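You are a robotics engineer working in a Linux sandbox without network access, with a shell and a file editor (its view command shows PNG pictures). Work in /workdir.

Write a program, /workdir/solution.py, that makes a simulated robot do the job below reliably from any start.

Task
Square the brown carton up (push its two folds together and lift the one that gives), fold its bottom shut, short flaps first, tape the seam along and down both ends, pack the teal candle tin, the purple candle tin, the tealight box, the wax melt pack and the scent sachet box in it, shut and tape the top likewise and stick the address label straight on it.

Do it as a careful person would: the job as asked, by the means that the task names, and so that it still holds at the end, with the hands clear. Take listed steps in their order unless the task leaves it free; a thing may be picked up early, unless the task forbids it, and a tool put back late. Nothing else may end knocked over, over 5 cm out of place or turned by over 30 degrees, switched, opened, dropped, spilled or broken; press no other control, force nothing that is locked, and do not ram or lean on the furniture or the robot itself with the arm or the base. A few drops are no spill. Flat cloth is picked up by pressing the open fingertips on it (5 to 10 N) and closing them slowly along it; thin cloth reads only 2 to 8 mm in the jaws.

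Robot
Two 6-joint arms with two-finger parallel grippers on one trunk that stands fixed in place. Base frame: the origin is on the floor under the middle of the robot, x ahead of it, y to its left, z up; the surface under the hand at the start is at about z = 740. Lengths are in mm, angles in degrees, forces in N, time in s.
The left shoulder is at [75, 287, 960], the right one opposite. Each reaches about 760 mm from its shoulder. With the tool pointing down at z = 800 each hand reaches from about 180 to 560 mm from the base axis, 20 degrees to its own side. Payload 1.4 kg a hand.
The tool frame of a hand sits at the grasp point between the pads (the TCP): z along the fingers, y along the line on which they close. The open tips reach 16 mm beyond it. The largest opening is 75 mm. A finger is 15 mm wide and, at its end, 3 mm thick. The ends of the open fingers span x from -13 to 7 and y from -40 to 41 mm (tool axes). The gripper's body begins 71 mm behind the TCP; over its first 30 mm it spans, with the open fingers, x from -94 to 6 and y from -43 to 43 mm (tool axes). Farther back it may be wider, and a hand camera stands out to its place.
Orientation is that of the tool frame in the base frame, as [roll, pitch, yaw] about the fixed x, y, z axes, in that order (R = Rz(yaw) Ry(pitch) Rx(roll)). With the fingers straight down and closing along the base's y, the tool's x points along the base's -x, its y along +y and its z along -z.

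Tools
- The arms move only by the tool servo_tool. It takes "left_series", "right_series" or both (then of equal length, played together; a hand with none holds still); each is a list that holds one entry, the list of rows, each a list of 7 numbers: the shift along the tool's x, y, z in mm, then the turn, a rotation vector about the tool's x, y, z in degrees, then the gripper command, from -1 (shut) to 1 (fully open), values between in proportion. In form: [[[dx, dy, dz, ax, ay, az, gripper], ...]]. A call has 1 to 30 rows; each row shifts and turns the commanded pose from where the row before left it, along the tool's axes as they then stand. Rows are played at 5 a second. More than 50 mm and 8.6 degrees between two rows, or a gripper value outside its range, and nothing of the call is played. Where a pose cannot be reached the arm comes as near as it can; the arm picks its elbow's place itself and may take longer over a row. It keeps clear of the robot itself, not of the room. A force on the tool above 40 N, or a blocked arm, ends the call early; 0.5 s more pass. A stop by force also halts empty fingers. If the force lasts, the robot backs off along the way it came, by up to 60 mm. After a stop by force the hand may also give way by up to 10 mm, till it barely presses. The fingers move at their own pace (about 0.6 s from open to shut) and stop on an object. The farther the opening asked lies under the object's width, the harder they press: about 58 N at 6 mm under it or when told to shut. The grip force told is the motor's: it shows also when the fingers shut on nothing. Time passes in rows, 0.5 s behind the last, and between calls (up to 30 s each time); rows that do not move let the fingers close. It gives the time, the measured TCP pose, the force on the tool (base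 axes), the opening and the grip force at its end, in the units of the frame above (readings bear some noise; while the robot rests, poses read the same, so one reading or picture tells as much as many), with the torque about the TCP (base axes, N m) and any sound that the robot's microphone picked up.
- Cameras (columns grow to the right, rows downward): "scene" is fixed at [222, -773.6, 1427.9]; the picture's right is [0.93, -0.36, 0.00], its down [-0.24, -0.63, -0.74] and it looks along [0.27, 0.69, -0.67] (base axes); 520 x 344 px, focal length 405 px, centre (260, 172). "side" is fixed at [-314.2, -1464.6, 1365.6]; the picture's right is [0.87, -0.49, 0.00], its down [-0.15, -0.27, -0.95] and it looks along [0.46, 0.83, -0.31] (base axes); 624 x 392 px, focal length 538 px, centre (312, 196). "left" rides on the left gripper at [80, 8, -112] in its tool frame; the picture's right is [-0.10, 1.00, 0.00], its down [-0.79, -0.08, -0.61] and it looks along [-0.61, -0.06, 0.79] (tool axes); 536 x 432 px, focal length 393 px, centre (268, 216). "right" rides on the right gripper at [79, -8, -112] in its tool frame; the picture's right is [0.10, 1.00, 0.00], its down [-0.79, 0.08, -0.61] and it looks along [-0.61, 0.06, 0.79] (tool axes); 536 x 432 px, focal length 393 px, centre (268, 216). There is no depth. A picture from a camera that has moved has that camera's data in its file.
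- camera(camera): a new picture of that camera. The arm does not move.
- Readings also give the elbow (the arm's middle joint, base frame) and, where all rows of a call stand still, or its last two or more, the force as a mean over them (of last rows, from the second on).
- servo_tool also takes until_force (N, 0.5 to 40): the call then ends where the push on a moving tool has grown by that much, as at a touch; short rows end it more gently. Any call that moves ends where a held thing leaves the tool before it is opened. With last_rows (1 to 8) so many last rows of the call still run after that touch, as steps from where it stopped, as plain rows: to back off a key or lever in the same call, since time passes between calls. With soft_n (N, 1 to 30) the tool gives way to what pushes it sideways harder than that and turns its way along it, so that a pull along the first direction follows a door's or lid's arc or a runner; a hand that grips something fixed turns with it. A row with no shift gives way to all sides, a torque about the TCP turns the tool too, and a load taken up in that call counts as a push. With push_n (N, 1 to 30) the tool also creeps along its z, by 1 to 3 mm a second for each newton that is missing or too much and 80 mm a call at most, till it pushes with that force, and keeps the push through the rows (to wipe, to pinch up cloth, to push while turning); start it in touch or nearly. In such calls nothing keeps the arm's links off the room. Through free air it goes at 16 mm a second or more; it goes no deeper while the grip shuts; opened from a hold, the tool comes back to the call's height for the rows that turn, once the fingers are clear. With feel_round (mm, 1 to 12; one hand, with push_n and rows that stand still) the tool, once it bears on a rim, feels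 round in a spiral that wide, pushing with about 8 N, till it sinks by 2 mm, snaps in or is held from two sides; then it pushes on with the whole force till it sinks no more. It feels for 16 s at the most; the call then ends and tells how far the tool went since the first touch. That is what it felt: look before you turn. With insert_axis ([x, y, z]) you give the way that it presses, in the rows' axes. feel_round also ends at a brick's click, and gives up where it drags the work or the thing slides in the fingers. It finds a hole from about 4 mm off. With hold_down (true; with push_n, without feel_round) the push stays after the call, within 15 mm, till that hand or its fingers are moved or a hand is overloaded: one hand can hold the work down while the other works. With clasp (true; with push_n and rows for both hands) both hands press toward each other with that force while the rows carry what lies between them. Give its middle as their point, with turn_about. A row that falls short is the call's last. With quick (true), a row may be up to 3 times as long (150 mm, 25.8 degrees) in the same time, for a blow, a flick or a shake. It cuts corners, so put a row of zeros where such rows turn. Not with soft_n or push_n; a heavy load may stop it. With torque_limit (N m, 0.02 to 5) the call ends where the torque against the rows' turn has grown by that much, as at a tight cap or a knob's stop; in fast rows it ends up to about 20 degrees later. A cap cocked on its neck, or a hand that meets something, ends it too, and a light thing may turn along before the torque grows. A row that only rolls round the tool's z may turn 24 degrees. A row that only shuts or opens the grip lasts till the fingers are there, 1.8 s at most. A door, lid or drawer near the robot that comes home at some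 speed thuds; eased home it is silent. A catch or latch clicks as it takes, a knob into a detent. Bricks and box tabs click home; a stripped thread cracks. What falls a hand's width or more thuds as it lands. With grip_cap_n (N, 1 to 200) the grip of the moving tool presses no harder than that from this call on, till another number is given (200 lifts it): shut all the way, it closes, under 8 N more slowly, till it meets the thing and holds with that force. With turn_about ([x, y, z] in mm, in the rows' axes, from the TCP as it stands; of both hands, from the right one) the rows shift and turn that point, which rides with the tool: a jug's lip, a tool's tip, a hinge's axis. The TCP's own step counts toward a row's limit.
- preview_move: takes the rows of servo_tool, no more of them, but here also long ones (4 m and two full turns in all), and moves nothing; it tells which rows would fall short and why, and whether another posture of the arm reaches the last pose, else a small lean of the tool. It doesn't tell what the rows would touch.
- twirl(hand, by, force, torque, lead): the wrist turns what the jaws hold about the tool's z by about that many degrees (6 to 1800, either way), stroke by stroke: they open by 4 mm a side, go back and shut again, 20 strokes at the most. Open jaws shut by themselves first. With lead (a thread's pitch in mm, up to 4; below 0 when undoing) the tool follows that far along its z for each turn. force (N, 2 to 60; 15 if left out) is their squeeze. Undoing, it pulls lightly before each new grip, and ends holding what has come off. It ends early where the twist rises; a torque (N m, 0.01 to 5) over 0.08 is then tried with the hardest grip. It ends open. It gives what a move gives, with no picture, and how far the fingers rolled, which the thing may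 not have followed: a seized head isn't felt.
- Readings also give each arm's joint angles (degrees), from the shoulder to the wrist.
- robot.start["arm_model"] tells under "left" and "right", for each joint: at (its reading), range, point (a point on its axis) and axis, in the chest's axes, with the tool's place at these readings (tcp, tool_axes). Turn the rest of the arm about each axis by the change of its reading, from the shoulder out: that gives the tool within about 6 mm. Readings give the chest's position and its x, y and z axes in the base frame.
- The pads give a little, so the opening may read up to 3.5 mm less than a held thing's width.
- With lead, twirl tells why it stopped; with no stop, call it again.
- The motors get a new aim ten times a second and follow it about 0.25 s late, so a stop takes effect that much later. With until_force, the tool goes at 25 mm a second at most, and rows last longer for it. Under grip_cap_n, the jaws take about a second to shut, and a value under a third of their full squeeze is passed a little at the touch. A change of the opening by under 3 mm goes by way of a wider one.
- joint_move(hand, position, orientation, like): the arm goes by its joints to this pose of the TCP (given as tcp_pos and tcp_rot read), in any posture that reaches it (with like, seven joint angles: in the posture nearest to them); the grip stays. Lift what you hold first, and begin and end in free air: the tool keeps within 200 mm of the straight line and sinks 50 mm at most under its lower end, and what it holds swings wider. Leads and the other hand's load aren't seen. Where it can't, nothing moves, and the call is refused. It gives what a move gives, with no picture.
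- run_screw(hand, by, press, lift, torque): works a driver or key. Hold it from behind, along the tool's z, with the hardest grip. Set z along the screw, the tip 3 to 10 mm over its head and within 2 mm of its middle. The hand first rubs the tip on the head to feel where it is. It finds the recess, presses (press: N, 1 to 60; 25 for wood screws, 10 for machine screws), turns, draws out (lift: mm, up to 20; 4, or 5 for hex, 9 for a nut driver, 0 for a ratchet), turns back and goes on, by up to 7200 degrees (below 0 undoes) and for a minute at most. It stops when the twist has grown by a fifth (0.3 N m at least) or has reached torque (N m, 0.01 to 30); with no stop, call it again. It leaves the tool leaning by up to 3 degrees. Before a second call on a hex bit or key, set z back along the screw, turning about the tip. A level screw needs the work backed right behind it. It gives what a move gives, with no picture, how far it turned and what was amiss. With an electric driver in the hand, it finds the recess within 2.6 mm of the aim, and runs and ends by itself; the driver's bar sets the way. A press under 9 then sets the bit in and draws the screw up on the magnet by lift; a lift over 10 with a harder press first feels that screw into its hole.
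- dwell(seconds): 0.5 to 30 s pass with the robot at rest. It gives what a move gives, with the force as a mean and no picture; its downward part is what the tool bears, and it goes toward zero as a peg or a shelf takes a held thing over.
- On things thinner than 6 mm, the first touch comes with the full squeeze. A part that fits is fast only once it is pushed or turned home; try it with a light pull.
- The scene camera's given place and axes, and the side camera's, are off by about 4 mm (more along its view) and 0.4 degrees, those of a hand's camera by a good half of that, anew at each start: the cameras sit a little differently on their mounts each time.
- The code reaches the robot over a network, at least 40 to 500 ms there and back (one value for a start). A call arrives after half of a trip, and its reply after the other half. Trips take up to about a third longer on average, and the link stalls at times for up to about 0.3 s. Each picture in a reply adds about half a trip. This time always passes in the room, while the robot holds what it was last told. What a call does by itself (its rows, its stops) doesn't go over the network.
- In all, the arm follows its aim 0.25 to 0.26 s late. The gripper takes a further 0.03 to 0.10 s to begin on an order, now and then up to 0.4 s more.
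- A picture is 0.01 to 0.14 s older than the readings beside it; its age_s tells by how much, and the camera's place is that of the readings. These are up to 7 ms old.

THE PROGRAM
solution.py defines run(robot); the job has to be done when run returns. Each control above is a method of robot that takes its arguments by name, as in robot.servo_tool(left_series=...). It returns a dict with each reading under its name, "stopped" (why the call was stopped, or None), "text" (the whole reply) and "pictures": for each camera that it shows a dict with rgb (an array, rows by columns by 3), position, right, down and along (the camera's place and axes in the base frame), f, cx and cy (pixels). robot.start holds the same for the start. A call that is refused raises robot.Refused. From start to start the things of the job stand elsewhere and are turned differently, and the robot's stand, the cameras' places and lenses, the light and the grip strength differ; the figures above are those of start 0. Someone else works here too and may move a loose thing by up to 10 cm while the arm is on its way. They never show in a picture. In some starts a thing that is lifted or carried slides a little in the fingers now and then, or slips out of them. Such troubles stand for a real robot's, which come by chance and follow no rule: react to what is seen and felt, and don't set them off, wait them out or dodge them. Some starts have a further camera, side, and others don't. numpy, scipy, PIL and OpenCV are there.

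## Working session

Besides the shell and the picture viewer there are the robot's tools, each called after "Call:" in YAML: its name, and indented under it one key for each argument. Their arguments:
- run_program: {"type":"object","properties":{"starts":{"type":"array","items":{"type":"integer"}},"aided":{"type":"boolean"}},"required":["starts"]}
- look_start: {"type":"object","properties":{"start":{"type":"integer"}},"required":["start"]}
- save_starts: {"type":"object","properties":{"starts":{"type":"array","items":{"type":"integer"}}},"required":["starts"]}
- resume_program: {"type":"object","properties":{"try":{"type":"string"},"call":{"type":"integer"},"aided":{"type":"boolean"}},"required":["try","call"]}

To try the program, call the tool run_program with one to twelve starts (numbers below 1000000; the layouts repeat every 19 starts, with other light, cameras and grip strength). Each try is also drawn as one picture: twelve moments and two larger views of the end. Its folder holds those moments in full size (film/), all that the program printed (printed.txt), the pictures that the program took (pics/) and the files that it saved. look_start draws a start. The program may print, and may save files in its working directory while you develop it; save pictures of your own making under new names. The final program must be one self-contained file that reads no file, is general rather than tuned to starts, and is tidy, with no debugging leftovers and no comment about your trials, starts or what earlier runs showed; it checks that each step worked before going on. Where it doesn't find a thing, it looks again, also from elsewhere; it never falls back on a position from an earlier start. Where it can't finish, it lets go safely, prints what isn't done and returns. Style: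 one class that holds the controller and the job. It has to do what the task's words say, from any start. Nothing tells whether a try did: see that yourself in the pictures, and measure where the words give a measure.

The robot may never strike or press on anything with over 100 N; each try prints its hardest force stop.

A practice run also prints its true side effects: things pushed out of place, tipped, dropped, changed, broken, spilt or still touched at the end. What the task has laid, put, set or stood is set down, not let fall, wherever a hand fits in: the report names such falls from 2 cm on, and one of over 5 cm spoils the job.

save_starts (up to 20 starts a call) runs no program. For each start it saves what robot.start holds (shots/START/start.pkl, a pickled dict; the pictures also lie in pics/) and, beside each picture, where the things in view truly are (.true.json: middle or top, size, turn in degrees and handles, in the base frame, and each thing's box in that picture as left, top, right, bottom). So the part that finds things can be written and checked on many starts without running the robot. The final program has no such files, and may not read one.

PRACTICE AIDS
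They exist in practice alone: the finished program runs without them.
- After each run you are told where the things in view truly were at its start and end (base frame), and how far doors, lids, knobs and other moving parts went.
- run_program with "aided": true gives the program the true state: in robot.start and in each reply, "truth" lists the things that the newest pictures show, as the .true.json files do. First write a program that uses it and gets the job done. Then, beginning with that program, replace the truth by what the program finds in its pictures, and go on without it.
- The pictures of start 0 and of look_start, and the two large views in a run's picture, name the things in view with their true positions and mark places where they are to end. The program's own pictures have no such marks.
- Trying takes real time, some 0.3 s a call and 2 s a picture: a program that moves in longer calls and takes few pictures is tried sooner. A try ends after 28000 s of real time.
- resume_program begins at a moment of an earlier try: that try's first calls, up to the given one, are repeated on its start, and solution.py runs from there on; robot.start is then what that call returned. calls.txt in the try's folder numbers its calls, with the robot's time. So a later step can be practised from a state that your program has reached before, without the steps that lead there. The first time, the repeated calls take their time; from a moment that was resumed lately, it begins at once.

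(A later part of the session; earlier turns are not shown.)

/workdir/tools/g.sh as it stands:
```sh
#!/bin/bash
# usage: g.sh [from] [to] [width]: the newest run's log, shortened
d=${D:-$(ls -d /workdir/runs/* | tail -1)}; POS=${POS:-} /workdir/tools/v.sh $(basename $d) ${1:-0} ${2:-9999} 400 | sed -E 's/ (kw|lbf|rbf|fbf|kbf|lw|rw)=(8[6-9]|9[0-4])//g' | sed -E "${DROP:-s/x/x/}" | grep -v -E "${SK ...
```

Call:
run_program:
  starts: [1,2,3,6,7,9,10,11,13,16,17,18]
  aided: true

```text
start 1: the program ran to its end; ended at 1631 s after 968 calls; force stops 3, the hardest at 52 N; side effects: pk tin teal was dropped, not set down; candle tin was let fall 13 cm into its place; picture: runs/103_start1/film.png
truly, at the start (base frame, mm): brown carton middle [377.0, -168.0, 742.0], turned -69.0 degrees; candle tin middle [433.0, 64.0, 759.0], turned -116.0 degrees; brown carton inside top [336.0, -184.0, 818.0], turned -69.0 degrees; candle tin middle [584.0, 137.0, 759.0], turned -112.0 degrees; tealight box middle [344.0, 69.0, 758.0], turned -67.0 degrees; wax melt pack middle [256.0, 222.0, 752.0], turned -105.0 degrees; scent sachet box middle [466.0, 188.0, 751.0], turned -145.0 degrees; address label middle [553.0, -14.0, 815.0], turned -120.0 degrees; brown carton left bottom flap middle [287.0, -170.0, 748.0], turned to 0.0 degrees (shut 90.0, open 0.0); brown carton left wall middle [367.0, -140.0, 748.0], turned to 2.0 degrees (shut 90.0, open 0.0); brown carton front bottom flap middle [294.0, -199.0, 742.0], turned to 0.0 degrees (shut 90.0, open 0.0); brown carton left top flap middle [446.0, -110.0, 748.0], turned to 0.0 degrees (shut 90.0, open 0.0); brown carton front top flap middle [461.0, -137.0, 742.0], turned to 0.0 degrees (shut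 90.0, open 0.0); brown carton back bottom flap middle [347.0, -340.0, 751.0], turned to 0.0 degrees (shut 90.0, open 0.0); brown carton back wall middle [430.0, -308.0, 751.0], turned to 178.0 degrees (shut 90.0, open 0.0); brown carton right bottom flap middle [362.0, -366.0, 744.0], turned to -0.0 degrees (shut 90.0, open 0.0)
truly, at the end (base frame, mm): brown carton middle [491.0, -195.0, 792.0], turned -65.0 degrees; candle tin middle [421.0, -182.0, 766.0], turned 77.0 degrees; brown carton inside top [421.0, -227.0, 748.0], turned -65.0 degrees; tealight box middle [396.0, -234.0, 765.0], turned -57.0 degrees; wax melt pack middle [378.0, -219.0, 795.0], turned 115.0 degrees; scent sachet box middle [436.0, -206.0, 796.0], turned -64.0 degrees; address label middle [428.0, -177.0, 845.0], turned -166.0 degrees
truly, parts that move: brown carton left bottom flap turns from 90 (shut) to 0 (open) degrees: 0 at the start, 0 to 154 on the way, 89.7 at the end; brown carton left wall turns from 90 (shut) to 0 (open) degrees: 2 at the start, 2 to 135 on the way, 89 at the end; brown carton front bottom flap turns from 90 (shut) to 0 (open) degrees: 0 at the start, -0.2 to 90.4 on the way, 90 at the end; brown carton left top flap turns from 90 (shut) to 0 (open) degrees: 0 at the start, 0 to 90 on the way, 89.8 at the end; brown carton front top flap turns from 90 (shut) to 0 (open) degrees: 0 at the start, -14.1 to 90.2 on the way, 90.2 at the end; brown carton back bottom flap turns from 90 (shut) to 0 (open) degrees: 0 at the start, -12.9 to 90.5 on the way, 90 at the end; brown carton back wall turns from 90 (shut) to 0 (open) degrees: 178 at the start, 45 to 178 on the way, 91 at the end; brown carton right bottom flap turns from 90 (shut) to 0 (open) degrees: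 -0 at the start, -0.8 to 159.6 on the way, 89.7 at the end
Gave up: there is no room for the hands at the label. Not done: stick the label on; put the tape gun back

start 2: the program ran to its end; ended at 919 s after 609 calls; force stops 0; side effects: none; picture: runs/103_start2/film.png
truly, at the start (base frame, mm): candle tin middle [361.0, 0.0, 759.0], turned -98.0 degrees; brown carton inside top [278.0, -225.0, 818.0], turned -90.0 degrees; candle tin middle [392.0, 83.0, 759.0], turned 67.0 degrees; tealight box middle [497.0, -110.0, 758.0], turned -101.0 degrees; wax melt pack middle [379.0, 208.0, 752.0], turned -154.0 degrees; scent sachet box middle [230.0, 93.0, 751.0], turned 160.0 degrees; address label middle [466.0, 10.0, 815.0], turned -90.0 degrees; brown carton back wall middle [323.0, -375.0, 751.0], turned to 178.0 degrees (shut 90.0, open 0.0); brown carton back top flap middle [412.0, -375.0, 751.0], turned to 0.0 degrees (shut 90.0, open 0.0); brown carton right wall middle [323.0, -405.0, 744.0], turned to 2.0 degrees (shut 90.0, open 0.0); brown carton left wall middle [323.0, -195.0, 748.0], turned to 2.0 degrees (shut 90.0, open 0.0); brown carton back bottom flap middle [234.0, -375.0, 751.0], turned to 0.0 degrees (shut 90.0, open 0.0); brown carton front top flap middle [412.0, -225.0, 742.0], turned to 0.0 degrees (shut 90.0, open 0.0); brown carton right top flap middle [408.0, -405.0, 744.0], turned to -0.0 degrees (shut 90.0, open 0.0); brown carton left top flap middle [408.0, -195.0, 748.0], turned to 0.0 degrees (shut 90.0, open 0.0); brown carton right bottom flap middle [238.0, -405.0, 744.0], turned to -0.0 degrees (shut 90.0, open 0.0)
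truly, at the end (base frame, mm): brown carton middle [336.0, -161.0, 742.0], turned -94.0 degrees; candle tin middle [262.0, -3.0, 759.0], turned -153.0 degrees; brown carton inside top [291.0, -158.0, 818.0], turned -94.0 degrees; candle tin middle [391.0, 116.0, 759.0], turned 57.0 degrees; tealight box middle [549.0, -384.0, 758.0], turned 178.0 degrees; wax melt pack middle [379.0, 208.0, 752.0], turned -154.0 degrees; scent sachet box middle [230.0, 93.0, 751.0], turned 160.0 degrees; address label middle [466.0, 10.0, 815.0], turned -90.0 degrees; red tape gun middle [357.0, -626.0, 769.0], turned 10.0 degrees; brown carton right bottom flap middle [238.0, -334.0, 744.0], turned to 0.1 degrees (shut 90.0, open 0.0); brown carton back bottom flap middle [236.0, -304.0, 751.0], turned to 0.0 degrees (shut 90.0, open 0.0); brown carton right wall middle [322.0, -341.0, 744.0], turned to 2.0 degrees (shut 90.0, open 0.0); brown carton back wall middle [325.0, -311.0, 751.0], turned to 178.0 degrees (shut 90.0, open 0.0); brown carton right top flap middle [407.0, -347.0, 744.0], turned to 0.1 degrees (shut 90.0, open 0.0); brown carton back top flap middle [413.0, -317.0, 751.0], turned to 0.0 degrees (shut 90.0, open 0.0)
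truly, parts that move: brown carton back wall turns from 90 (shut) to 0 (open) degrees: 178 at the start, 178 to 178 on the way, 178 at the end; brown carton back top flap turns from 90 (shut) to 0 (open) degrees: 0 at the start, 0 to 0 on the way, 0 at the end; brown carton right wall turns from 90 (shut) to 0 (open) degrees: 2 at the start, 2 to 2 on the way, 2 at the end; brown carton left wall turns from 90 (shut) to 0 (open) degrees: 2 at the start, 2 to 2 on the way, 2 at the end; brown carton back bottom flap turns from 90 (shut) to 0 (open) degrees: 0 at the start, 0 to 0 on the way, 0 at the end; brown carton front top flap turns from 90 (shut) to 0 (open) degrees: 0 at the start, 0 to 0.1 on the way, 0.1 at the end; brown carton right top flap turns from 90 (shut) to 0 (open) degrees: -0 at the start, -0 to 0.1 on the way, 0.1 at the end; brown carton left top flap turns from 90 (shut) to 0 (open) degrees: 0 at the start, 0 to 0 on the way, 0 at the end
Gave up: the carton does not open. Not done: square the carton; upend it; fold the bottom's short flaps; fold the bottom's far flap; fold the bottom's near flap; tape the bottom; stand the carton upright; pack the teal candle tin; pack the purple candle tin; pack the tealight box; pack the wax melt pack; pack the scent sachet box; fold the top's short flaps and near flap; fold the top's far flap; tape the top; stick the label on; put the tape gun back

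start 3: the program ran to its end; ended at 1843 s after 973 calls; force stops 2, the hardest at 40 N; side effects: none; picture: runs/103_start3/film.png
truly, at the start (base frame, mm): brown carton middle [335.0, -197.0, 742.0], turned -103.0 degrees; candle tin middle [203.0, 81.0, 759.0], turned -15.0 degrees; brown carton inside top [292.0, -186.0, 818.0], turned -103.0 degrees; candle tin middle [323.0, 153.0, 759.0], turned 108.0 degrees; tealight box middle [321.0, 30.0, 758.0], turned 119.0 degrees; wax melt pack middle [260.0, 268.0, 752.0], turned -99.0 degrees; scent sachet box middle [470.0, 159.0, 751.0], turned -96.0 degrees; address label middle [408.0, 43.0, 815.0], turned -88.0 degrees; brown carton left bottom flap middle [260.0, -148.0, 748.0], turned to 0.0 degrees (shut 90.0, open 0.0); brown carton left wall middle [342.0, -167.0, 748.0], turned to 2.0 degrees (shut 90.0, open 0.0); brown carton front bottom flap middle [249.0, -176.0, 742.0], turned to 0.0 degrees (shut 90.0, open 0.0); brown carton left top flap middle [425.0, -187.0, 748.0], turned to 0.0 degrees (shut 90.0, open 0.0); brown carton front top flap middle [422.0, -217.0, 742.0], turned to 0.0 degrees (shut 90.0, open 0.0); brown carton back bottom flap middle [214.0, -322.0, 751.0], turned to 0.0 degrees (shut 90.0, open 0.0); brown carton back wall middle [301.0, -342.0, 751.0], turned to 178.0 degrees (shut 90.0, open 0.0); label feeder middle [441.0, 44.0, 777.0], turned -88.0 degrees
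truly, at the end (base frame, mm): brown carton middle [453.0, -193.0, 792.0], turned -60.0 degrees; candle tin middle [408.0, -181.0, 766.0], turned -105.0 degrees; brown carton inside top [386.0, -232.0, 748.0], turned -60.0 degrees; candle tin middle [433.0, -230.0, 765.0], turned 173.0 degrees; tealight box middle [358.0, -237.0, 765.0], turned -59.0 degrees; wax melt pack middle [348.0, -227.0, 795.0], turned -60.0 degrees; scent sachet box middle [406.0, -203.0, 795.0], turned 120.0 degrees; address label middle [421.0, 92.0, 815.0], turned -107.0 degrees; red tape gun middle [389.0, -587.0, 769.0], turned 15.0 degrees; brown carton back top flap middle [323.0, -265.0, 881.0], turned to 8.0 degrees (shut 90.0, open 0.0); brown carton back wall middle [318.0, -267.0, 792.0], turned to 88.8 degrees (shut 90.0, open 0.0)
truly, parts that move: brown carton left bottom flap turns from 90 (shut) to 0 (open) degrees: 0 at the start, -0.4 to 159.1 on the way, 89.7 at the end; brown carton left wall turns from 90 (shut) to 0 (open) degrees: 2 at the start, 2 to 135 on the way, 91.2 at the end; brown carton front bottom flap turns from 90 (shut) to 0 (open) degrees: 0 at the start, 0 to 90.7 on the way, 90 at the end; brown carton left top flap turns from 90 (shut) to 0 (open) degrees: 0 at the start, 0 to 113.7 on the way, 85.6 at the end; brown carton front top flap turns from 90 (shut) to 0 (open) degrees: 0 at the start, -14 to 90.3 on the way, 47.8 at the end; brown carton back bottom flap turns from 90 (shut) to 0 (open) degrees: 0 at the start, -14.6 to 90.6 on the way, 90 at the end; brown carton back wall turns from 90 (shut) to 0 (open) degrees: 178 at the start, 45 to 178 on the way, 88.8 at the end; brown carton right bottom flap turns from 90 (shut) to 0 (open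) degrees: -0 at the start, -4.8 to 156 on the way, 89.7 at the end
Gave up: the carton is not to be found. Not done: fold the top's far flap; tape the top; stick the label on; put the tape gun back

start 6: the program ran to its end; ended at 917 s after 588 calls; force stops 4, the hardest at 40 N; side effects: none; picture: runs/103_start6/film.png
truly, at the start (base frame, mm): brown carton middle [358.0, -112.0, 742.0], turned -81.0 degrees; candle tin middle [275.0, 85.0, 759.0], turned -64.0 degrees; brown carton inside top [314.0, -119.0, 818.0], turned -81.0 degrees; candle tin middle [393.0, 316.0, 759.0], turned 105.0 degrees; tealight box middle [418.0, 120.0, 758.0], turned -86.0 degrees; wax melt pack middle [321.0, 178.0, 752.0], turned 166.0 degrees; scent sachet box middle [493.0, 245.0, 751.0], turned 130.0 degrees; address label middle [575.0, 28.0, 815.0], turned -72.0 degrees; brown carton left wall middle [354.0, -82.0, 748.0], turned to 2.0 degrees (shut 90.0, open 0.0); brown carton left bottom flap middle [270.0, -95.0, 748.0], turned to 0.0 degrees (shut 90.0, open 0.0); brown carton front bottom flap middle [270.0, -125.0, 742.0], turned to 0.0 degrees (shut 90.0, open 0.0); brown carton left top flap middle [438.0, -70.0, 748.0], turned to 0.0 degrees (shut 90.0, open 0.0); brown carton front top flap middle [446.0, -99.0, 742.0], turned to 0.0 degrees (shut 90.0, open 0.0); brown carton back wall middle [380.0, -260.0, 751.0], turned to 178.0 degrees (shut 90.0, open 0.0); brown carton back bottom flap middle [293.0, -274.0, 751.0], turned to 0.0 degrees (shut 90.0, open 0.0); brown carton right wall middle [385.0, -290.0, 744.0], turned to 2.0 degrees (shut 90.0, open 0.0)
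truly, at the end (base frame, mm): brown carton middle [341.0, -204.0, 866.0], turned -50.0 degrees; candle tin middle [275.0, 85.0, 759.0], turned -64.0 degrees; brown carton inside top [400.0, -154.0, 911.0], turned -50.0 degrees; candle tin middle [393.0, 316.0, 759.0], turned 105.0 degrees; tealight box middle [434.0, 175.0, 758.0], turned -17.0 degrees; wax melt pack middle [321.0, 178.0, 752.0], turned 166.0 degrees; scent sachet box middle [493.0, 245.0, 751.0], turned 130.0 degrees; address label middle [575.0, 28.0, 815.0], turned -72.0 degrees
truly, parts that move: brown carton left wall turns from 90 (shut) to 0 (open) degrees: 2 at the start, 2 to 135 on the way, 87.4 at the end; brown carton left bottom flap turns from 90 (shut) to 0 (open) degrees: 0 at the start, 0 to 159.1 on the way, 96.4 at the end; brown carton front bottom flap turns from 90 (shut) to 0 (open) degrees: 0 at the start, 0 to 84.5 on the way, 49.1 at the end; brown carton left top flap turns from 90 (shut) to 0 (open) degrees: 0 at the start, 0 to 0.8 on the way, 0.7 at the end; brown carton front top flap turns from 90 (shut) to 0 (open) degrees: 0 at the start, 0 to 1.9 on the way, 1.9 at the end; brown carton back wall turns from 90 (shut) to 0 (open) degrees: 178 at the start, 45 to 178 on the way, 92.6 at the end; brown carton back bottom flap turns from 90 (shut) to 0 (open) degrees: 0 at the start, -13.4 to 90.4 on the way, 53 at the end; brown carton right wall turns from 90 (shut) to 0 (open) degrees: 2 at the start, 2 to 135 on the way, 87.4 at the end
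Gave up: the tape gun could not be laid in its place. Not done: tape the bottom; stand the carton upright; pack the teal candle tin; pack the purple candle tin; pack the tealight box; pack the wax melt pack; pack the scent sachet box; fold the top's short flaps and near flap; fold the top's far flap; tape the top; stick the label on; put the tape gun back

start 7: the program ran to its end; ended at 1875 s after 1034 calls; force stops 6, the hardest at 40 N; side effects: none; picture: runs/103_start7/film.png
truly, at the start (base frame, mm): brown carton middle [504.0, -257.0, 742.0], turned -72.0 degrees; candle tin middle [579.0, 43.0, 759.0], turned 100.0 degrees; brown carton inside top [461.0, -271.0, 818.0], turned -72.0 degrees; candle tin middle [469.0, 71.0, 759.0], turned -118.0 degrees; tealight box middle [492.0, -45.0, 758.0], turned -58.0 degrees; wax melt pack middle [751.0, 139.0, 752.0], turned -56.0 degrees; scent sachet box middle [617.0, 195.0, 751.0], turned -44.0 degrees; address label middle [691.0, -37.0, 815.0], turned -66.0 degrees; brown carton left bottom flap middle [413.0, -255.0, 748.0], turned to 0.0 degrees (shut 90.0, open 0.0); brown carton front bottom flap middle [419.0, -285.0, 742.0], turned to 0.0 degrees (shut 90.0, open 0.0); brown carton left wall middle [494.0, -228.0, 748.0], turned to 2.0 degrees (shut 90.0, open 0.0); brown carton back bottom flap middle [466.0, -427.0, 751.0], turned to 0.0 degrees (shut 90.0, open 0.0); brown carton left top flap middle [575.0, -202.0, 748.0], turned to 0.0 degrees (shut 90.0, open 0.0); brown carton right bottom flap middle [479.0, -455.0, 744.0], turned to -0.0 degrees (shut 90.0, open 0.0); brown carton back wall middle [551.0, -399.0, 751.0], turned to 178.0 degrees (shut 90.0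, open 0.0); brown carton front top flap middle [588.0, -229.0, 742.0], turned to 0.0 degrees (shut 90.0, open 0.0)
truly, at the end (base frame, mm): brown carton middle [502.0, -67.0, 792.0], turned -54.0 degrees; candle tin middle [457.0, -56.0, 766.0], turned -162.0 degrees; brown carton inside top [440.0, -112.0, 748.0], turned -54.0 degrees; candle tin middle [486.0, -103.0, 765.0], turned -158.0 degrees; tealight box middle [417.0, -119.0, 764.0], turned -52.0 degrees; wax melt pack middle [746.0, 139.0, 752.0], turned -53.0 degrees; scent sachet box middle [617.0, 195.0, 751.0], turned -44.0 degrees; address label middle [691.0, -37.0, 815.0], turned -66.0 degrees
truly, parts that move: brown carton left bottom flap turns from 90 (shut) to 0 (open) degrees: 0 at the start, 0 to 160.6 on the way, 90 at the end; brown carton front bottom flap turns from 90 (shut) to 0 (open) degrees: 0 at the start, 0 to 90.6 on the way, 90.3 at the end; brown carton left wall turns from 90 (shut) to 0 (open) degrees: 2 at the start, 2 to 135 on the way, 89 at the end; brown carton back bottom flap turns from 90 (shut) to 0 (open) degrees: 0 at the start, -13.2 to 90.5 on the way, 90.2 at the end; brown carton left top flap turns from 90 (shut) to 0 (open) degrees: 0 at the start, -0.6 to 0.1 on the way, -0.6 at the end; brown carton right bottom flap turns from 90 (shut) to 0 (open) degrees: -0 at the start, -0 to 142 on the way, 90 at the end; brown carton back wall turns from 90 (shut) to 0 (open) degrees: 178 at the start, 45 to 178 on the way, 91 at the end; brown carton front top flap turns from 90 (shut) to 0 (open) degrees: 0 at the start, -13.2 to 1.4 on the way, -1.4 at the end
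Gave up: the wax melt pack could not be packed. Not done: pack the wax melt pack; pack the scent sachet box; fold the top's short flaps and near flap; fold the top's far flap; tape the top; stick the label on; put the tape gun back

start 9: the program ran to its end; ended at 724 s after 401 calls; force stops 0; side effects: none; picture: runs/103_start9/film.png
truly, at the start (base frame, mm): brown carton middle [330.0, -148.0, 742.0], turned -85.0 degrees; candle tin middle [482.0, 55.0, 759.0], turned 5.0 degrees; brown carton inside top [286.0, -152.0, 818.0], turned -85.0 degrees; candle tin middle [619.0, -39.0, 759.0], turned 9.0 degrees; tealight box middle [387.0, 107.0, 758.0], turned 85.0 degrees; wax melt pack middle [412.0, 224.0, 752.0], turned 83.0 degrees; scent sachet box middle [397.0, 337.0, 751.0], turned -169.0 degrees; address label middle [586.0, 162.0, 815.0], turned -98.0 degrees; brown carton left bottom flap middle [243.0, -126.0, 748.0], turned to 0.0 degrees (shut 90.0, open 0.0); brown carton left wall middle [327.0, -118.0, 748.0], turned to 2.0 degrees (shut 90.0, open 0.0); brown carton front bottom flap middle [242.0, -156.0, 742.0], turned to 0.0 degrees (shut 90.0, open 0.0); brown carton left top flap middle [412.0, -110.0, 748.0], turned to 0.0 degrees (shut 90.0, open 0.0); brown carton front top flap middle [419.0, -139.0, 742.0], turned to 0.0 degrees (shut 90.0, open 0.0); label feeder middle [619.0, 157.0, 777.0], turned -98.0 degrees; brown carton back bottom flap middle [256.0, -306.0, 751.0], turned to 0.0 degrees (shut 90.0, open 0.0); brown carton back wall middle [344.0, -297.0, 751.0], turned to 178.0 degrees (shut 90.0, open 0.0)
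truly, at the end (base frame, mm): brown carton middle [384.0, -253.0, 866.0], turned -45.0 degrees; candle tin middle [333.0, 25.0, 759.0], turned -53.0 degrees; brown carton inside top [438.0, -199.0, 911.0], turned -45.0 degrees; candle tin middle [495.0, 149.0, 759.0], turned -14.0 degrees; tealight box middle [315.0, 127.0, 758.0], turned 146.0 degrees; wax melt pack middle [412.0, 224.0, 752.0], turned 83.0 degrees; scent sachet box middle [397.0, 337.0, 751.0], turned -169.0 degrees; address label middle [586.0, 162.0, 815.0], turned -98.0 degrees
truly, parts that move: brown carton left bottom flap turns from 90 (shut) to 0 (open) degrees: 0 at the start, 0 to 163.2 on the way, 99 at the end; brown carton left wall turns from 90 (shut) to 0 (open) degrees: 2 at the start, 2 to 135 on the way, 87.5 at the end; brown carton front bottom flap turns from 90 (shut) to 0 (open) degrees: 0 at the start, -2.3 to 90.5 on the way, 90.4 at the end; brown carton left top flap turns from 90 (shut) to 0 (open) degrees: 0 at the start, 0 to 0 on the way, 0 at the end; brown carton front top flap turns from 90 (shut) to 0 (open) degrees: 0 at the start, -0.2 to 1.6 on the way, 1.2 at the end; brown carton back bottom flap turns from 90 (shut) to 0 (open) degrees: 0 at the start, -13.9 to 90.3 on the way, 90.3 at the end; brown carton back wall turns from 90 (shut) to 0 (open) degrees: 178 at the start, 45 to 178 on the way, 92.5 at the end; brown carton right bottom flap turns from 90 (shut) to 0 (open) degrees: -0 at the start, -0 to 150.2 on the way, 91.2 at the end
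Gave up: the right hand cannot reach where it has to go. Not done: tape the bottom; stand the carton upright; pack the teal candle tin; pack the purple candle tin; pack the tealight box; pack the wax melt pack; pack the scent sachet box; fold the top's short flaps and near flap; fold the top's far flap; tape the top; stick the label on; put the tape gun back

start 10: the program ran to its end; ended at 1919 s after 973 calls; force stops 1, the hardest at 43 N; side effects: none; picture: runs/103_start10/film.png
truly, at the start (base frame, mm): brown carton middle [483.0, -95.0, 742.0], turned -92.0 degrees; candle tin middle [380.0, 279.0, 759.0], turned 80.0 degrees; brown carton inside top [439.0, -93.0, 818.0], turned -92.0 degrees; candle tin middle [554.0, 394.0, 759.0], turned 2.0 degrees; tealight box middle [473.0, 101.0, 758.0], turned 103.0 degrees; wax melt pack middle [558.0, 201.0, 752.0], turned 87.0 degrees; scent sachet box middle [385.0, 169.0, 751.0], turned -153.0 degrees; address label middle [655.0, 173.0, 815.0], turned -121.0 degrees; brown carton left bottom flap middle [400.0, -62.0, 748.0], turned to 0.0 degrees (shut 90.0, open 0.0); brown carton front bottom flap middle [395.0, -92.0, 742.0], turned to 0.0 degrees (shut 90.0, open 0.0); brown carton back bottom flap middle [388.0, -241.0, 751.0], turned to 0.0 degrees (shut 90.0, open 0.0); brown carton left wall middle [484.0, -65.0, 748.0], turned to 2.0 degrees (shut 90.0, open 0.0); brown carton right bottom flap middle [391.0, -272.0, 744.0], turned to -0.0 degrees (shut 90.0, open 0.0); brown carton back wall middle [477.0, -245.0, 751.0], turned to 178.0 degrees (shut 90.0, open 0.0); brown carton left top flap middle [569.0, -69.0, 748.0], turned to 0.0 degrees (shut 90.0,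 open 0.0); brown carton right wall middle [476.0, -275.0, 744.0], turned to 2.0 degrees (shut 90.0, open 0.0)
truly, at the end (base frame, mm): candle tin middle [460.0, -167.0, 765.0], turned -144.0 degrees; brown carton inside top [435.0, -199.0, 748.0], turned -61.0 degrees; candle tin middle [490.0, -212.0, 766.0], turned -107.0 degrees; tealight box middle [418.0, -214.0, 765.0], turned 123.0 degrees; wax melt pack middle [408.0, -200.0, 795.0], turned -59.0 degrees; scent sachet box middle [465.0, -178.0, 796.0], turned -53.0 degrees; address label middle [381.0, -184.0, 846.0], turned -153.0 degrees
truly, parts that move: brown carton left bottom flap turns from 90 (shut) to 0 (open) degrees: 0 at the start, 0 to 158.3 on the way, 89.7 at the end; brown carton front bottom flap turns from 90 (shut) to 0 (open) degrees: 0 at the start, -2.6 to 90.5 on the way, 90 at the end; brown carton back bottom flap turns from 90 (shut) to 0 (open) degrees: 0 at the start, -14.3 to 90.4 on the way, 90 at the end; brown carton left wall turns from 90 (shut) to 0 (open) degrees: 2 at the start, 2 to 135 on the way, 90.1 at the end; brown carton right bottom flap turns from 90 (shut) to 0 (open) degrees: -0 at the start, -0.6 to 154.9 on the way, 89.7 at the end; brown carton back wall turns from 90 (shut) to 0 (open) degrees: 178 at the start, 45 to 178 on the way, 89.9 at the end; brown carton left top flap turns from 90 (shut) to 0 (open) degrees: 0 at the start, 0 to 101.1 on the way, 90 at the end; brown carton right wall turns from 90 (shut) to 0 (open) degrees: 2 at the start, 2 to 135 on the way, 90.1 at the end
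The job is done.

start 11: the program ran to its end; ended at 1262 s after 712 calls; force stops 0; side effects: pk gun on the floor; picture: runs/103_start11/film.png
truly, at the start (base frame, mm): brown carton middle [469.0, -156.0, 742.0], turned -123.0 degrees; candle tin middle [301.0, 254.0, 759.0], turned 69.0 degrees; brown carton inside top [431.0, -132.0, 818.0], turned -123.0 degrees; candle tin middle [277.0, 49.0, 759.0], turned 20.0 degrees; tealight box middle [432.0, 309.0, 758.0], turned -101.0 degrees; wax melt pack middle [538.0, 231.0, 752.0], turned -24.0 degrees; scent sachet box middle [255.0, 154.0, 751.0], turned 80.0 degrees; address label middle [516.0, 110.0, 815.0], turned -90.0 degrees; brown carton front bottom flap middle [394.0, -108.0, 742.0], turned to 0.0 degrees (shut 90.0, open 0.0); brown carton left bottom flap middle [414.0, -85.0, 748.0], turned to 0.0 degrees (shut 90.0, open 0.0); brown carton back bottom flap middle [313.0, -234.0, 751.0], turned to 0.0 degrees (shut 90.0, open 0.0); brown carton left wall middle [485.0, -131.0, 748.0], turned to 2.0 degrees (shut 90.0, open 0.0); brown carton right bottom flap middle [300.0, -261.0, 744.0], turned to -0.0 degrees (shut 90.0, open 0.0); brown carton back wall middle [387.0, -282.0, 751.0], turned to 178.0 degrees (shut 90.0, open 0.0); brown carton left top flap middle [556.0, -177.0, 748.0], turned to 0.0 degrees (shut 90.0, open 0.0); brown carton front top flap middle [543.0, -205.0, 742.0], turned to 0.0 degrees (shut 90.0, open 0.0)
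truly, at the end (base frame, mm): brown carton middle [333.0, -207.0, 866.0], turned -54.0 degrees; candle tin middle [301.0, 254.0, 759.0], turned 69.0 degrees; brown carton inside top [395.0, -162.0, 911.0], turned -54.0 degrees; candle tin middle [277.0, 49.0, 759.0], turned 20.0 degrees; tealight box middle [432.0, 309.0, 758.0], turned -101.0 degrees; wax melt pack middle [538.0, 231.0, 752.0], turned -24.0 degrees; scent sachet box middle [255.0, 154.0, 751.0], turned 80.0 degrees; address label middle [516.0, 110.0, 815.0], turned -90.0 degrees
truly, parts that move: brown carton front bottom flap turns from 90 (shut) to 0 (open) degrees: 0 at the start, 0 to 90.5 on the way, 90.5 at the end; brown carton left bottom flap turns from 90 (shut) to 0 (open) degrees: 0 at the start, 0 to 163.2 on the way, 98.8 at the end; brown carton back bottom flap turns from 90 (shut) to 0 (open) degrees: 0 at the start, -13.9 to 90.4 on the way, 90.4 at the end; brown carton left wall turns from 90 (shut) to 0 (open) degrees: 2 at the start, 2 to 135 on the way, 87.5 at the end; brown carton right bottom flap turns from 90 (shut) to 0 (open) degrees: -0 at the start, -0 to 153.5 on the way, 92.9 at the end; brown carton back wall turns from 90 (shut) to 0 (open) degrees: 178 at the start, 45 to 178 on the way, 92.5 at the end; brown carton left top flap turns from 90 (shut) to 0 (open) degrees: 0 at the start, 0 to 4 on the way, 0.8 at the end; brown carton front top flap turns from 90 (shut) to 0 (open) degrees: 0 at the start, -0.1 to 1.6 on the way, -0.1 at the end
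Gave up: the tape gun is not to be found. Not done: tape the bottom; stand the carton upright; pack the teal candle tin; pack the purple candle tin; pack the tealight box; pack the wax melt pack; pack the scent sachet box; fold the top's short flaps and near flap; fold the top's far flap; tape the top; stick the label on; put the tape gun back

start 13: the program ran to its end; ended at 1578 s after 841 calls; force stops 0; side effects: none; picture: runs/103_start13/film.png
truly, at the start (base frame, mm): candle tin middle [467.0, 68.0, 759.0], turned 179.0 degrees; brown carton inside top [397.0, -170.0, 818.0], turned -108.0 degrees; candle tin middle [310.0, 189.0, 759.0], turned 133.0 degrees; tealight box middle [327.0, -3.0, 758.0], turned 46.0 degrees; wax melt pack middle [429.0, 202.0, 752.0], turned -166.0 degrees; scent sachet box middle [589.0, 201.0, 751.0], turned 57.0 degrees; address label middle [611.0, 42.0, 815.0], turned -98.0 degrees; brown carton front bottom flap middle [355.0, -157.0, 742.0], turned to 0.0 degrees (shut 90.0, open 0.0); brown carton left bottom flap middle [368.0, -129.0, 748.0], turned to 0.0 degrees (shut 90.0, open 0.0); brown carton back bottom flap middle [310.0, -300.0, 751.0], turned to 0.0 degrees (shut 90.0, open 0.0); brown carton left wall middle [449.0, -155.0, 748.0], turned to 2.0 degrees (shut 90.0, open 0.0); brown carton right bottom flap middle [304.0, -330.0, 744.0], turned to -0.0 degrees (shut 90.0, open 0.0); brown carton back wall middle [394.0, -327.0, 751.0], turned to 178.0 degrees (shut 90.0, open 0.0); brown carton right wall middle [385.0, -356.0, 744.0], turned to 2.0 degrees (shut 90.0, open 0.0); brown carton left top flap middle [530.0, -181.0, 748.0], turned to 0.0 degrees (shut 90.0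, open 0.0); brown carton front top flap middle [524.0, -211.0, 742.0], turned to 0.0 degrees (shut 90.0, open 0.0)
truly, at the end (base frame, mm): brown carton middle [515.0, -160.0, 792.0], turned -60.0 degrees; candle tin middle [468.0, -158.0, 765.0], turned -179.0 degrees; brown carton inside top [449.0, -199.0, 748.0], turned -60.0 degrees; candle tin middle [503.0, -200.0, 766.0], turned -53.0 degrees; tealight box middle [418.0, -220.0, 765.0], turned 125.0 degrees; wax melt pack middle [417.0, -207.0, 795.0], turned -54.0 degrees; scent sachet box middle [483.0, -183.0, 796.0], turned 124.0 degrees; address label middle [399.0, -185.0, 845.0], turned -150.0 degrees
truly, parts that move: brown carton front bottom flap turns from 90 (shut) to 0 (open) degrees: 0 at the start, 0 to 90.4 on the way, 90 at the end; brown carton left bottom flap turns from 90 (shut) to 0 (open) degrees: 0 at the start, 0 to 157.3 on the way, 89.7 at the end; brown carton back bottom flap turns from 90 (shut) to 0 (open) degrees: 0 at the start, -12.1 to 90.4 on the way, 90 at the end; brown carton left wall turns from 90 (shut) to 0 (open) degrees: 2 at the start, 2 to 135 on the way, 90 at the end; brown carton right bottom flap turns from 90 (shut) to 0 (open) degrees: -0 at the start, -0 to 153.5 on the way, 89.7 at the end; brown carton back wall turns from 90 (shut) to 0 (open) degrees: 178 at the start, 45 to 178 on the way, 90 at the end; brown carton right wall turns from 90 (shut) to 0 (open) degrees: 2 at the start, 2 to 135 on the way, 90 at the end; brown carton left top flap turns from 90 (shut) to 0 (open) degrees: 0 at the start, 0 to 97.2 on the way, 89.9 at the end
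The job is done.

start 16: the program ran to its end; ended at 706 s after 359 calls; force stops 0; side effects: pk gun on the floor; picture: runs/103_start16/film.png
truly, at the start (base frame, mm): brown carton middle [491.0, -235.0, 742.0], turned -99.0 degrees; candle tin middle [580.0, -56.0, 759.0], turned -10.0 degrees; brown carton inside top [447.0, -228.0, 818.0], turned -99.0 degrees; candle tin middle [412.0, 159.0, 759.0], turned 167.0 degrees; tealight box middle [465.0, 17.0, 758.0], turned -87.0 degrees; wax melt pack middle [639.0, 165.0, 752.0], turned 175.0 degrees; scent sachet box middle [605.0, 58.0, 751.0], turned 131.0 degrees; address label middle [705.0, -1.0, 815.0], turned -113.0 degrees; brown carton left bottom flap middle [412.0, -192.0, 748.0], turned to 0.0 degrees (shut 90.0, open 0.0); brown carton front bottom flap middle [404.0, -221.0, 742.0], turned to 0.0 degrees (shut 90.0, open 0.0); brown carton back bottom flap middle [380.0, -369.0, 751.0], turned to 0.0 degrees (shut 90.0, open 0.0); brown carton left wall middle [496.0, -205.0, 748.0], turned to 2.0 degrees (shut 90.0, open 0.0); brown carton right bottom flap middle [379.0, -399.0, 744.0], turned to -0.0 degrees (shut 90.0, open 0.0); brown carton back wall middle [468.0, -383.0, 751.0], turned to 178.0 degrees (shut 90.0, open 0.0); brown carton right wall middle [463.0, -413.0, 744.0], turned to 2.0 degrees (shut 90.0, open 0.0); brown carton left top flap middle [580.0, -218.0, 748.0], turned to 0.0 degrees (shut 90.0, open 0.0)
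truly, at the end (base frame, mm): candle tin middle [549.0, 73.0, 759.0], turned 46.0 degrees; brown carton inside top [455.0, -108.0, 911.0], turned -54.0 degrees; candle tin middle [412.0, 159.0, 759.0], turned 167.0 degrees; tealight box middle [515.0, 168.0, 758.0], turned -9.0 degrees; wax melt pack middle [639.0, 165.0, 752.0], turned 175.0 degrees; scent sachet box middle [536.0, 256.0, 751.0], turned -178.0 degrees; address label middle [705.0, -1.0, 815.0], turned -113.0 degrees
truly, parts that move: brown carton left bottom flap turns from 90 (shut) to 0 (open) degrees: 0 at the start, 0 to 160.8 on the way, 97.7 at the end; brown carton front bottom flap turns from 90 (shut) to 0 (open) degrees: 0 at the start, 0 to 90.4 on the way, 53.3 at the end; brown carton back bottom flap turns from 90 (shut) to 0 (open) degrees: 0 at the start, -13.7 to 90.3 on the way, 53.3 at the end; brown carton left wall turns from 90 (shut) to 0 (open) degrees: 2 at the start, 2 to 135 on the way, 87.4 at the end; brown carton right bottom flap turns from 90 (shut) to 0 (open) degrees: -0 at the start, -0 to 147 on the way, 90.8 at the end; brown carton back wall turns from 90 (shut) to 0 (open) degrees: 178 at the start, 45 to 178 on the way, 92.6 at the end; brown carton right wall turns from 90 (shut) to 0 (open) degrees: 2 at the start, 2 to 135 on the way, 87.4 at the end; brown carton left top flap turns from 90 (shut) to 0 (open) degrees: 0 at the start, 0 to 0 on the way, 0 at the end
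Gave up: Slipped. Not done: tape the bottom; stand the carton upright; pack the teal candle tin; pack the purple candle tin; pack the tealight box; pack the wax melt pack; pack the scent sachet box; fold the top's short flaps and near flap; fold the top's far flap; tape the top; stick the label on; put the tape gun back

start 17: the program ran to its end; ended at 2111 s after 1115 calls; force stops 6, the hardest at 48 N; side effects: pk tin teal was dropped, not set down; candle tin was let fall 12 cm into its place; picture: runs/103_start17/film.png
truly, at the start (base frame, mm): brown carton middle [523.0, -275.0, 742.0], turned -90.0 degrees; candle tin middle [574.0, -93.0, 759.0], turned 18.0 degrees; brown carton inside top [478.0, -275.0, 818.0], turned -90.0 degrees; candle tin middle [519.0, 170.0, 759.0], turned 50.0 degrees; tealight box middle [378.0, 59.0, 758.0], turned 87.0 degrees; wax melt pack middle [459.0, -36.0, 752.0], turned -107.0 degrees; scent sachet box middle [629.0, 112.0, 751.0], turned 145.0 degrees; address label middle [666.0, -40.0, 815.0], turned -90.0 degrees; brown carton left bottom flap middle [438.0, -245.0, 748.0], turned to 0.0 degrees (shut 90.0, open 0.0); brown carton front bottom flap middle [434.0, -275.0, 742.0], turned to 0.0 degrees (shut 90.0, open 0.0); brown carton left wall middle [523.0, -245.0, 748.0], turned to 2.0 degrees (shut 90.0, open 0.0); brown carton back bottom flap middle [434.0, -425.0, 751.0], turned to 0.0 degrees (shut 90.0, open 0.0); brown carton left top flap middle [608.0, -245.0, 748.0], turned to 0.0 degrees (shut 90.0, open 0.0); brown carton right bottom flap middle [438.0, -455.0, 744.0], turned to -0.0 degrees (shut 90.0, open 0.0); brown carton back wall middle [523.0, -425.0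, 751.0], turned to 178.0 degrees (shut 90.0, open 0.0); brown carton front top flap middle [612.0, -275.0, 742.0], turned to 0.0 degrees (shut 90.0, open 0.0)
truly, at the end (base frame, mm): brown carton middle [608.0, -54.0, 793.0], turned -70.0 degrees; candle tin middle [524.0, -48.0, 766.0], turned -175.0 degrees; brown carton inside top [536.0, -80.0, 748.0], turned -70.0 degrees; candle tin middle [567.0, -93.0, 765.0], turned -70.0 degrees; tealight box middle [521.0, -118.0, 765.0], turned 95.0 degrees; wax melt pack middle [472.0, -49.0, 779.0], turned -70.0 degrees; scent sachet box middle [557.0, -52.0, 796.0], turned -76.0 degrees; address label middle [666.0, -40.0, 815.0], turned -90.0 degrees
truly, parts that move: brown carton left bottom flap turns from 90 (shut) to 0 (open) degrees: 0 at the start, 0 to 163.9 on the way, 89.7 at the end; brown carton front bottom flap turns from 90 (shut) to 0 (open) degrees: 0 at the start, -3 to 90.6 on the way, 89.9 at the end; brown carton left wall turns from 90 (shut) to 0 (open) degrees: 2 at the start, 2 to 135 on the way, 87.8 at the end; brown carton back bottom flap turns from 90 (shut) to 0 (open) degrees: 0 at the start, -12.7 to 90.5 on the way, 89.9 at the end; brown carton left top flap turns from 90 (shut) to 0 (open) degrees: 0 at the start, -1.2 to 3.1 on the way, 1.4 at the end; brown carton right bottom flap turns from 90 (shut) to 0 (open) degrees: -0 at the start, -0 to 152 on the way, 89.7 at the end; brown carton back wall turns from 90 (shut) to 0 (open) degrees: 178 at the start, 45 to 178 on the way, 92.2 at the end; brown carton front top flap turns from 90 (shut) to 0 (open) degrees: 0 at the start, -12.9 to 1.9 on the way, -1.4 at the end
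Gave up: the short flaps could not be folded. Not done: fold the top's short flaps and near flap; fold the top's far flap; tape the top; stick the label on; put the tape gun back

start 18: the program ran to its end; ended at 1428 s after 884 calls; force stops 0; side effects: none; picture: runs/103_start18/film.png
truly, at the start (base frame, mm): brown carton middle [392.0, -186.0, 742.0], turned -78.0 degrees; candle tin middle [363.0, 43.0, 759.0], turned -120.0 degrees; brown carton inside top [348.0, -195.0, 818.0], turned -78.0 degrees; candle tin middle [592.0, -39.0, 759.0], turned -5.0 degrees; tealight box middle [266.0, 140.0, 758.0], turned 94.0 degrees; wax melt pack middle [308.0, 250.0, 752.0], turned 126.0 degrees; scent sachet box middle [411.0, 284.0, 751.0], turned 141.0 degrees; address label middle [475.0, 99.0, 815.0], turned -108.0 degrees; brown carton left bottom flap middle [303.0, -174.0, 748.0], turned to 0.0 degrees (shut 90.0, open 0.0); brown carton left wall middle [386.0, -156.0, 748.0], turned to 2.0 degrees (shut 90.0, open 0.0); brown carton front bottom flap middle [305.0, -205.0, 742.0], turned to 0.0 degrees (shut 90.0, open 0.0); brown carton left top flap middle [469.0, -138.0, 748.0], turned to 0.0 degrees (shut 90.0, open 0.0); brown carton front top flap middle [479.0, -167.0, 742.0], turned to 0.0 degrees (shut 90.0, open 0.0); brown carton back bottom flap middle [337.0, -351.0, 751.0], turned to 0.0 degrees (shut 90.0, open 0.0); brown carton back wall middle [424.0, -332.0, 751.0], turned to 178.0 degrees (shut 90.0, open 0.0); label feeder middle [506.0, 89.0, 777.0], turned -108.0 degrees
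truly, at the end (base frame, mm): brown carton middle [434.0, -239.0, 866.0], turned -28.0 degrees; candle tin middle [292.0, 15.0, 759.0], turned 177.0 degrees; brown carton inside top [470.0, -171.0, 911.0], turned -28.0 degrees; candle tin middle [545.0, 202.0, 759.0], turned -35.0 degrees; tealight box middle [266.0, 140.0, 758.0], turned 94.0 degrees; wax melt pack middle [308.0, 250.0, 752.0], turned 126.0 degrees; scent sachet box middle [411.0, 284.0, 751.0], turned 141.0 degrees; address label middle [475.0, 99.0, 815.0], turned -108.0 degrees; red tape gun middle [460.0, -575.0, 769.0], turned 26.0 degrees
truly, parts that move: brown carton left bottom flap turns from 90 (shut) to 0 (open) degrees: 0 at the start, 0 to 159.1 on the way, 96.2 at the end; brown carton left wall turns from 90 (shut) to 0 (open) degrees: 2 at the start, 2 to 135 on the way, 87.6 at the end; brown carton front bottom flap turns from 90 (shut) to 0 (open) degrees: 0 at the start, 0 to 90.5 on the way, 90.4 at the end; brown carton left top flap turns from 90 (shut) to 0 (open) degrees: 0 at the start, 0 to 13.2 on the way, 0.8 at the end; brown carton front top flap turns from 90 (shut) to 0 (open) degrees: 0 at the start, -1 to 3.8 on the way, 0.1 at the end; brown carton back bottom flap turns from 90 (shut) to 0 (open) degrees: 0 at the start, -14.5 to 90.5 on the way, 90.4 at the end; brown carton back wall turns from 90 (shut) to 0 (open) degrees: 178 at the start, 45 to 178 on the way, 92.4 at the end; brown carton right bottom flap turns from 90 (shut) to 0 (open) degrees: -0 at the start, -0 to 158.2 on the way, 95.8 at the end
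Gave up: there is no room for the hands at the carton. Not done: tape the bottom; stand the carton upright; pack the teal candle tin; pack the purple candle tin; pack the tealight box; pack the wax melt pack; pack the scent sachet box; fold the top's short flaps and near flap; fold the top's far flap; tape the top; stick the label on; put the tape gun back
```

```bash
cd /workdir; ls; wc -l src/*; cat tools/f.sh; cat tools/s.sh; ls runs | tail -15
```

```text
__pycache__
aid.py
dev.py
final.py
kin.py
packer.py
pics
runs
shots
solution.py
src
start0
tools
view
      0 src/__pycache__
    325 src/a_head.py
    289 src/a_sight.py
    322 src/b_motion.py
    220 src/c_survey.py
    245 src/d_goods.py
    380 src/e_square.py
    371 src/f_carton.py
    110 src/g_label.py
    140 src/h_job.py
   2402 total
#!/bin/bash
# usage: f.sh run_startS from to [width]: log lines without tracebacks, plans and quiet spots
D=/workdir/runs/$1 /workdir/tools/g.sh ${2:-0} ${3:-9999} ${4:-160} | grep -v -E '^ *(File|raise|self|step|~|\^|lambda|return|path|numbers|form|skew|try:|p=|\(|for |if )' | grep -v -E 'plan [a-z_]+ (1.00|0.[6-9])|spot .*moved \(-?[0-5] -?[0-5] -?[0-2]\) (0.[89]|1.0)' | sed 's/ kw=178//'
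#!/bin/bash
# usage: s.sh run [n]: the steps that each start got through, and the last lines of its log
for d in /workdir/runs/$1_*; do echo "== $(basename $d): $(grep '^#####' $d/log.txt | awk '{printf "%s@%s ",$2,$4}')"
grep -v -E '^ +[~^]+$|^$|^    [a-z]|^Traceback' $d/log.txt | sed -E 's/ [LR]\([^)]*\)\([^)]*\)//g; s/np.float64//g; s/^  File .*line ([0-9]+), in/  @/; s/the force on the tool changed.*/force/' | awk '/^  @/{printf "%s",$0; next}{print}' | tail -${2:-4} | cut -c1-${3:-190}; done
102_start5
102_start6
102_start8
103_start1
103_start10
103_start11
103_start13
103_start16
103_start17
103_start18
103_start2
103_start3
103_start6
103_start7
103_start9wc: src/__pycache__: Is a directory
```

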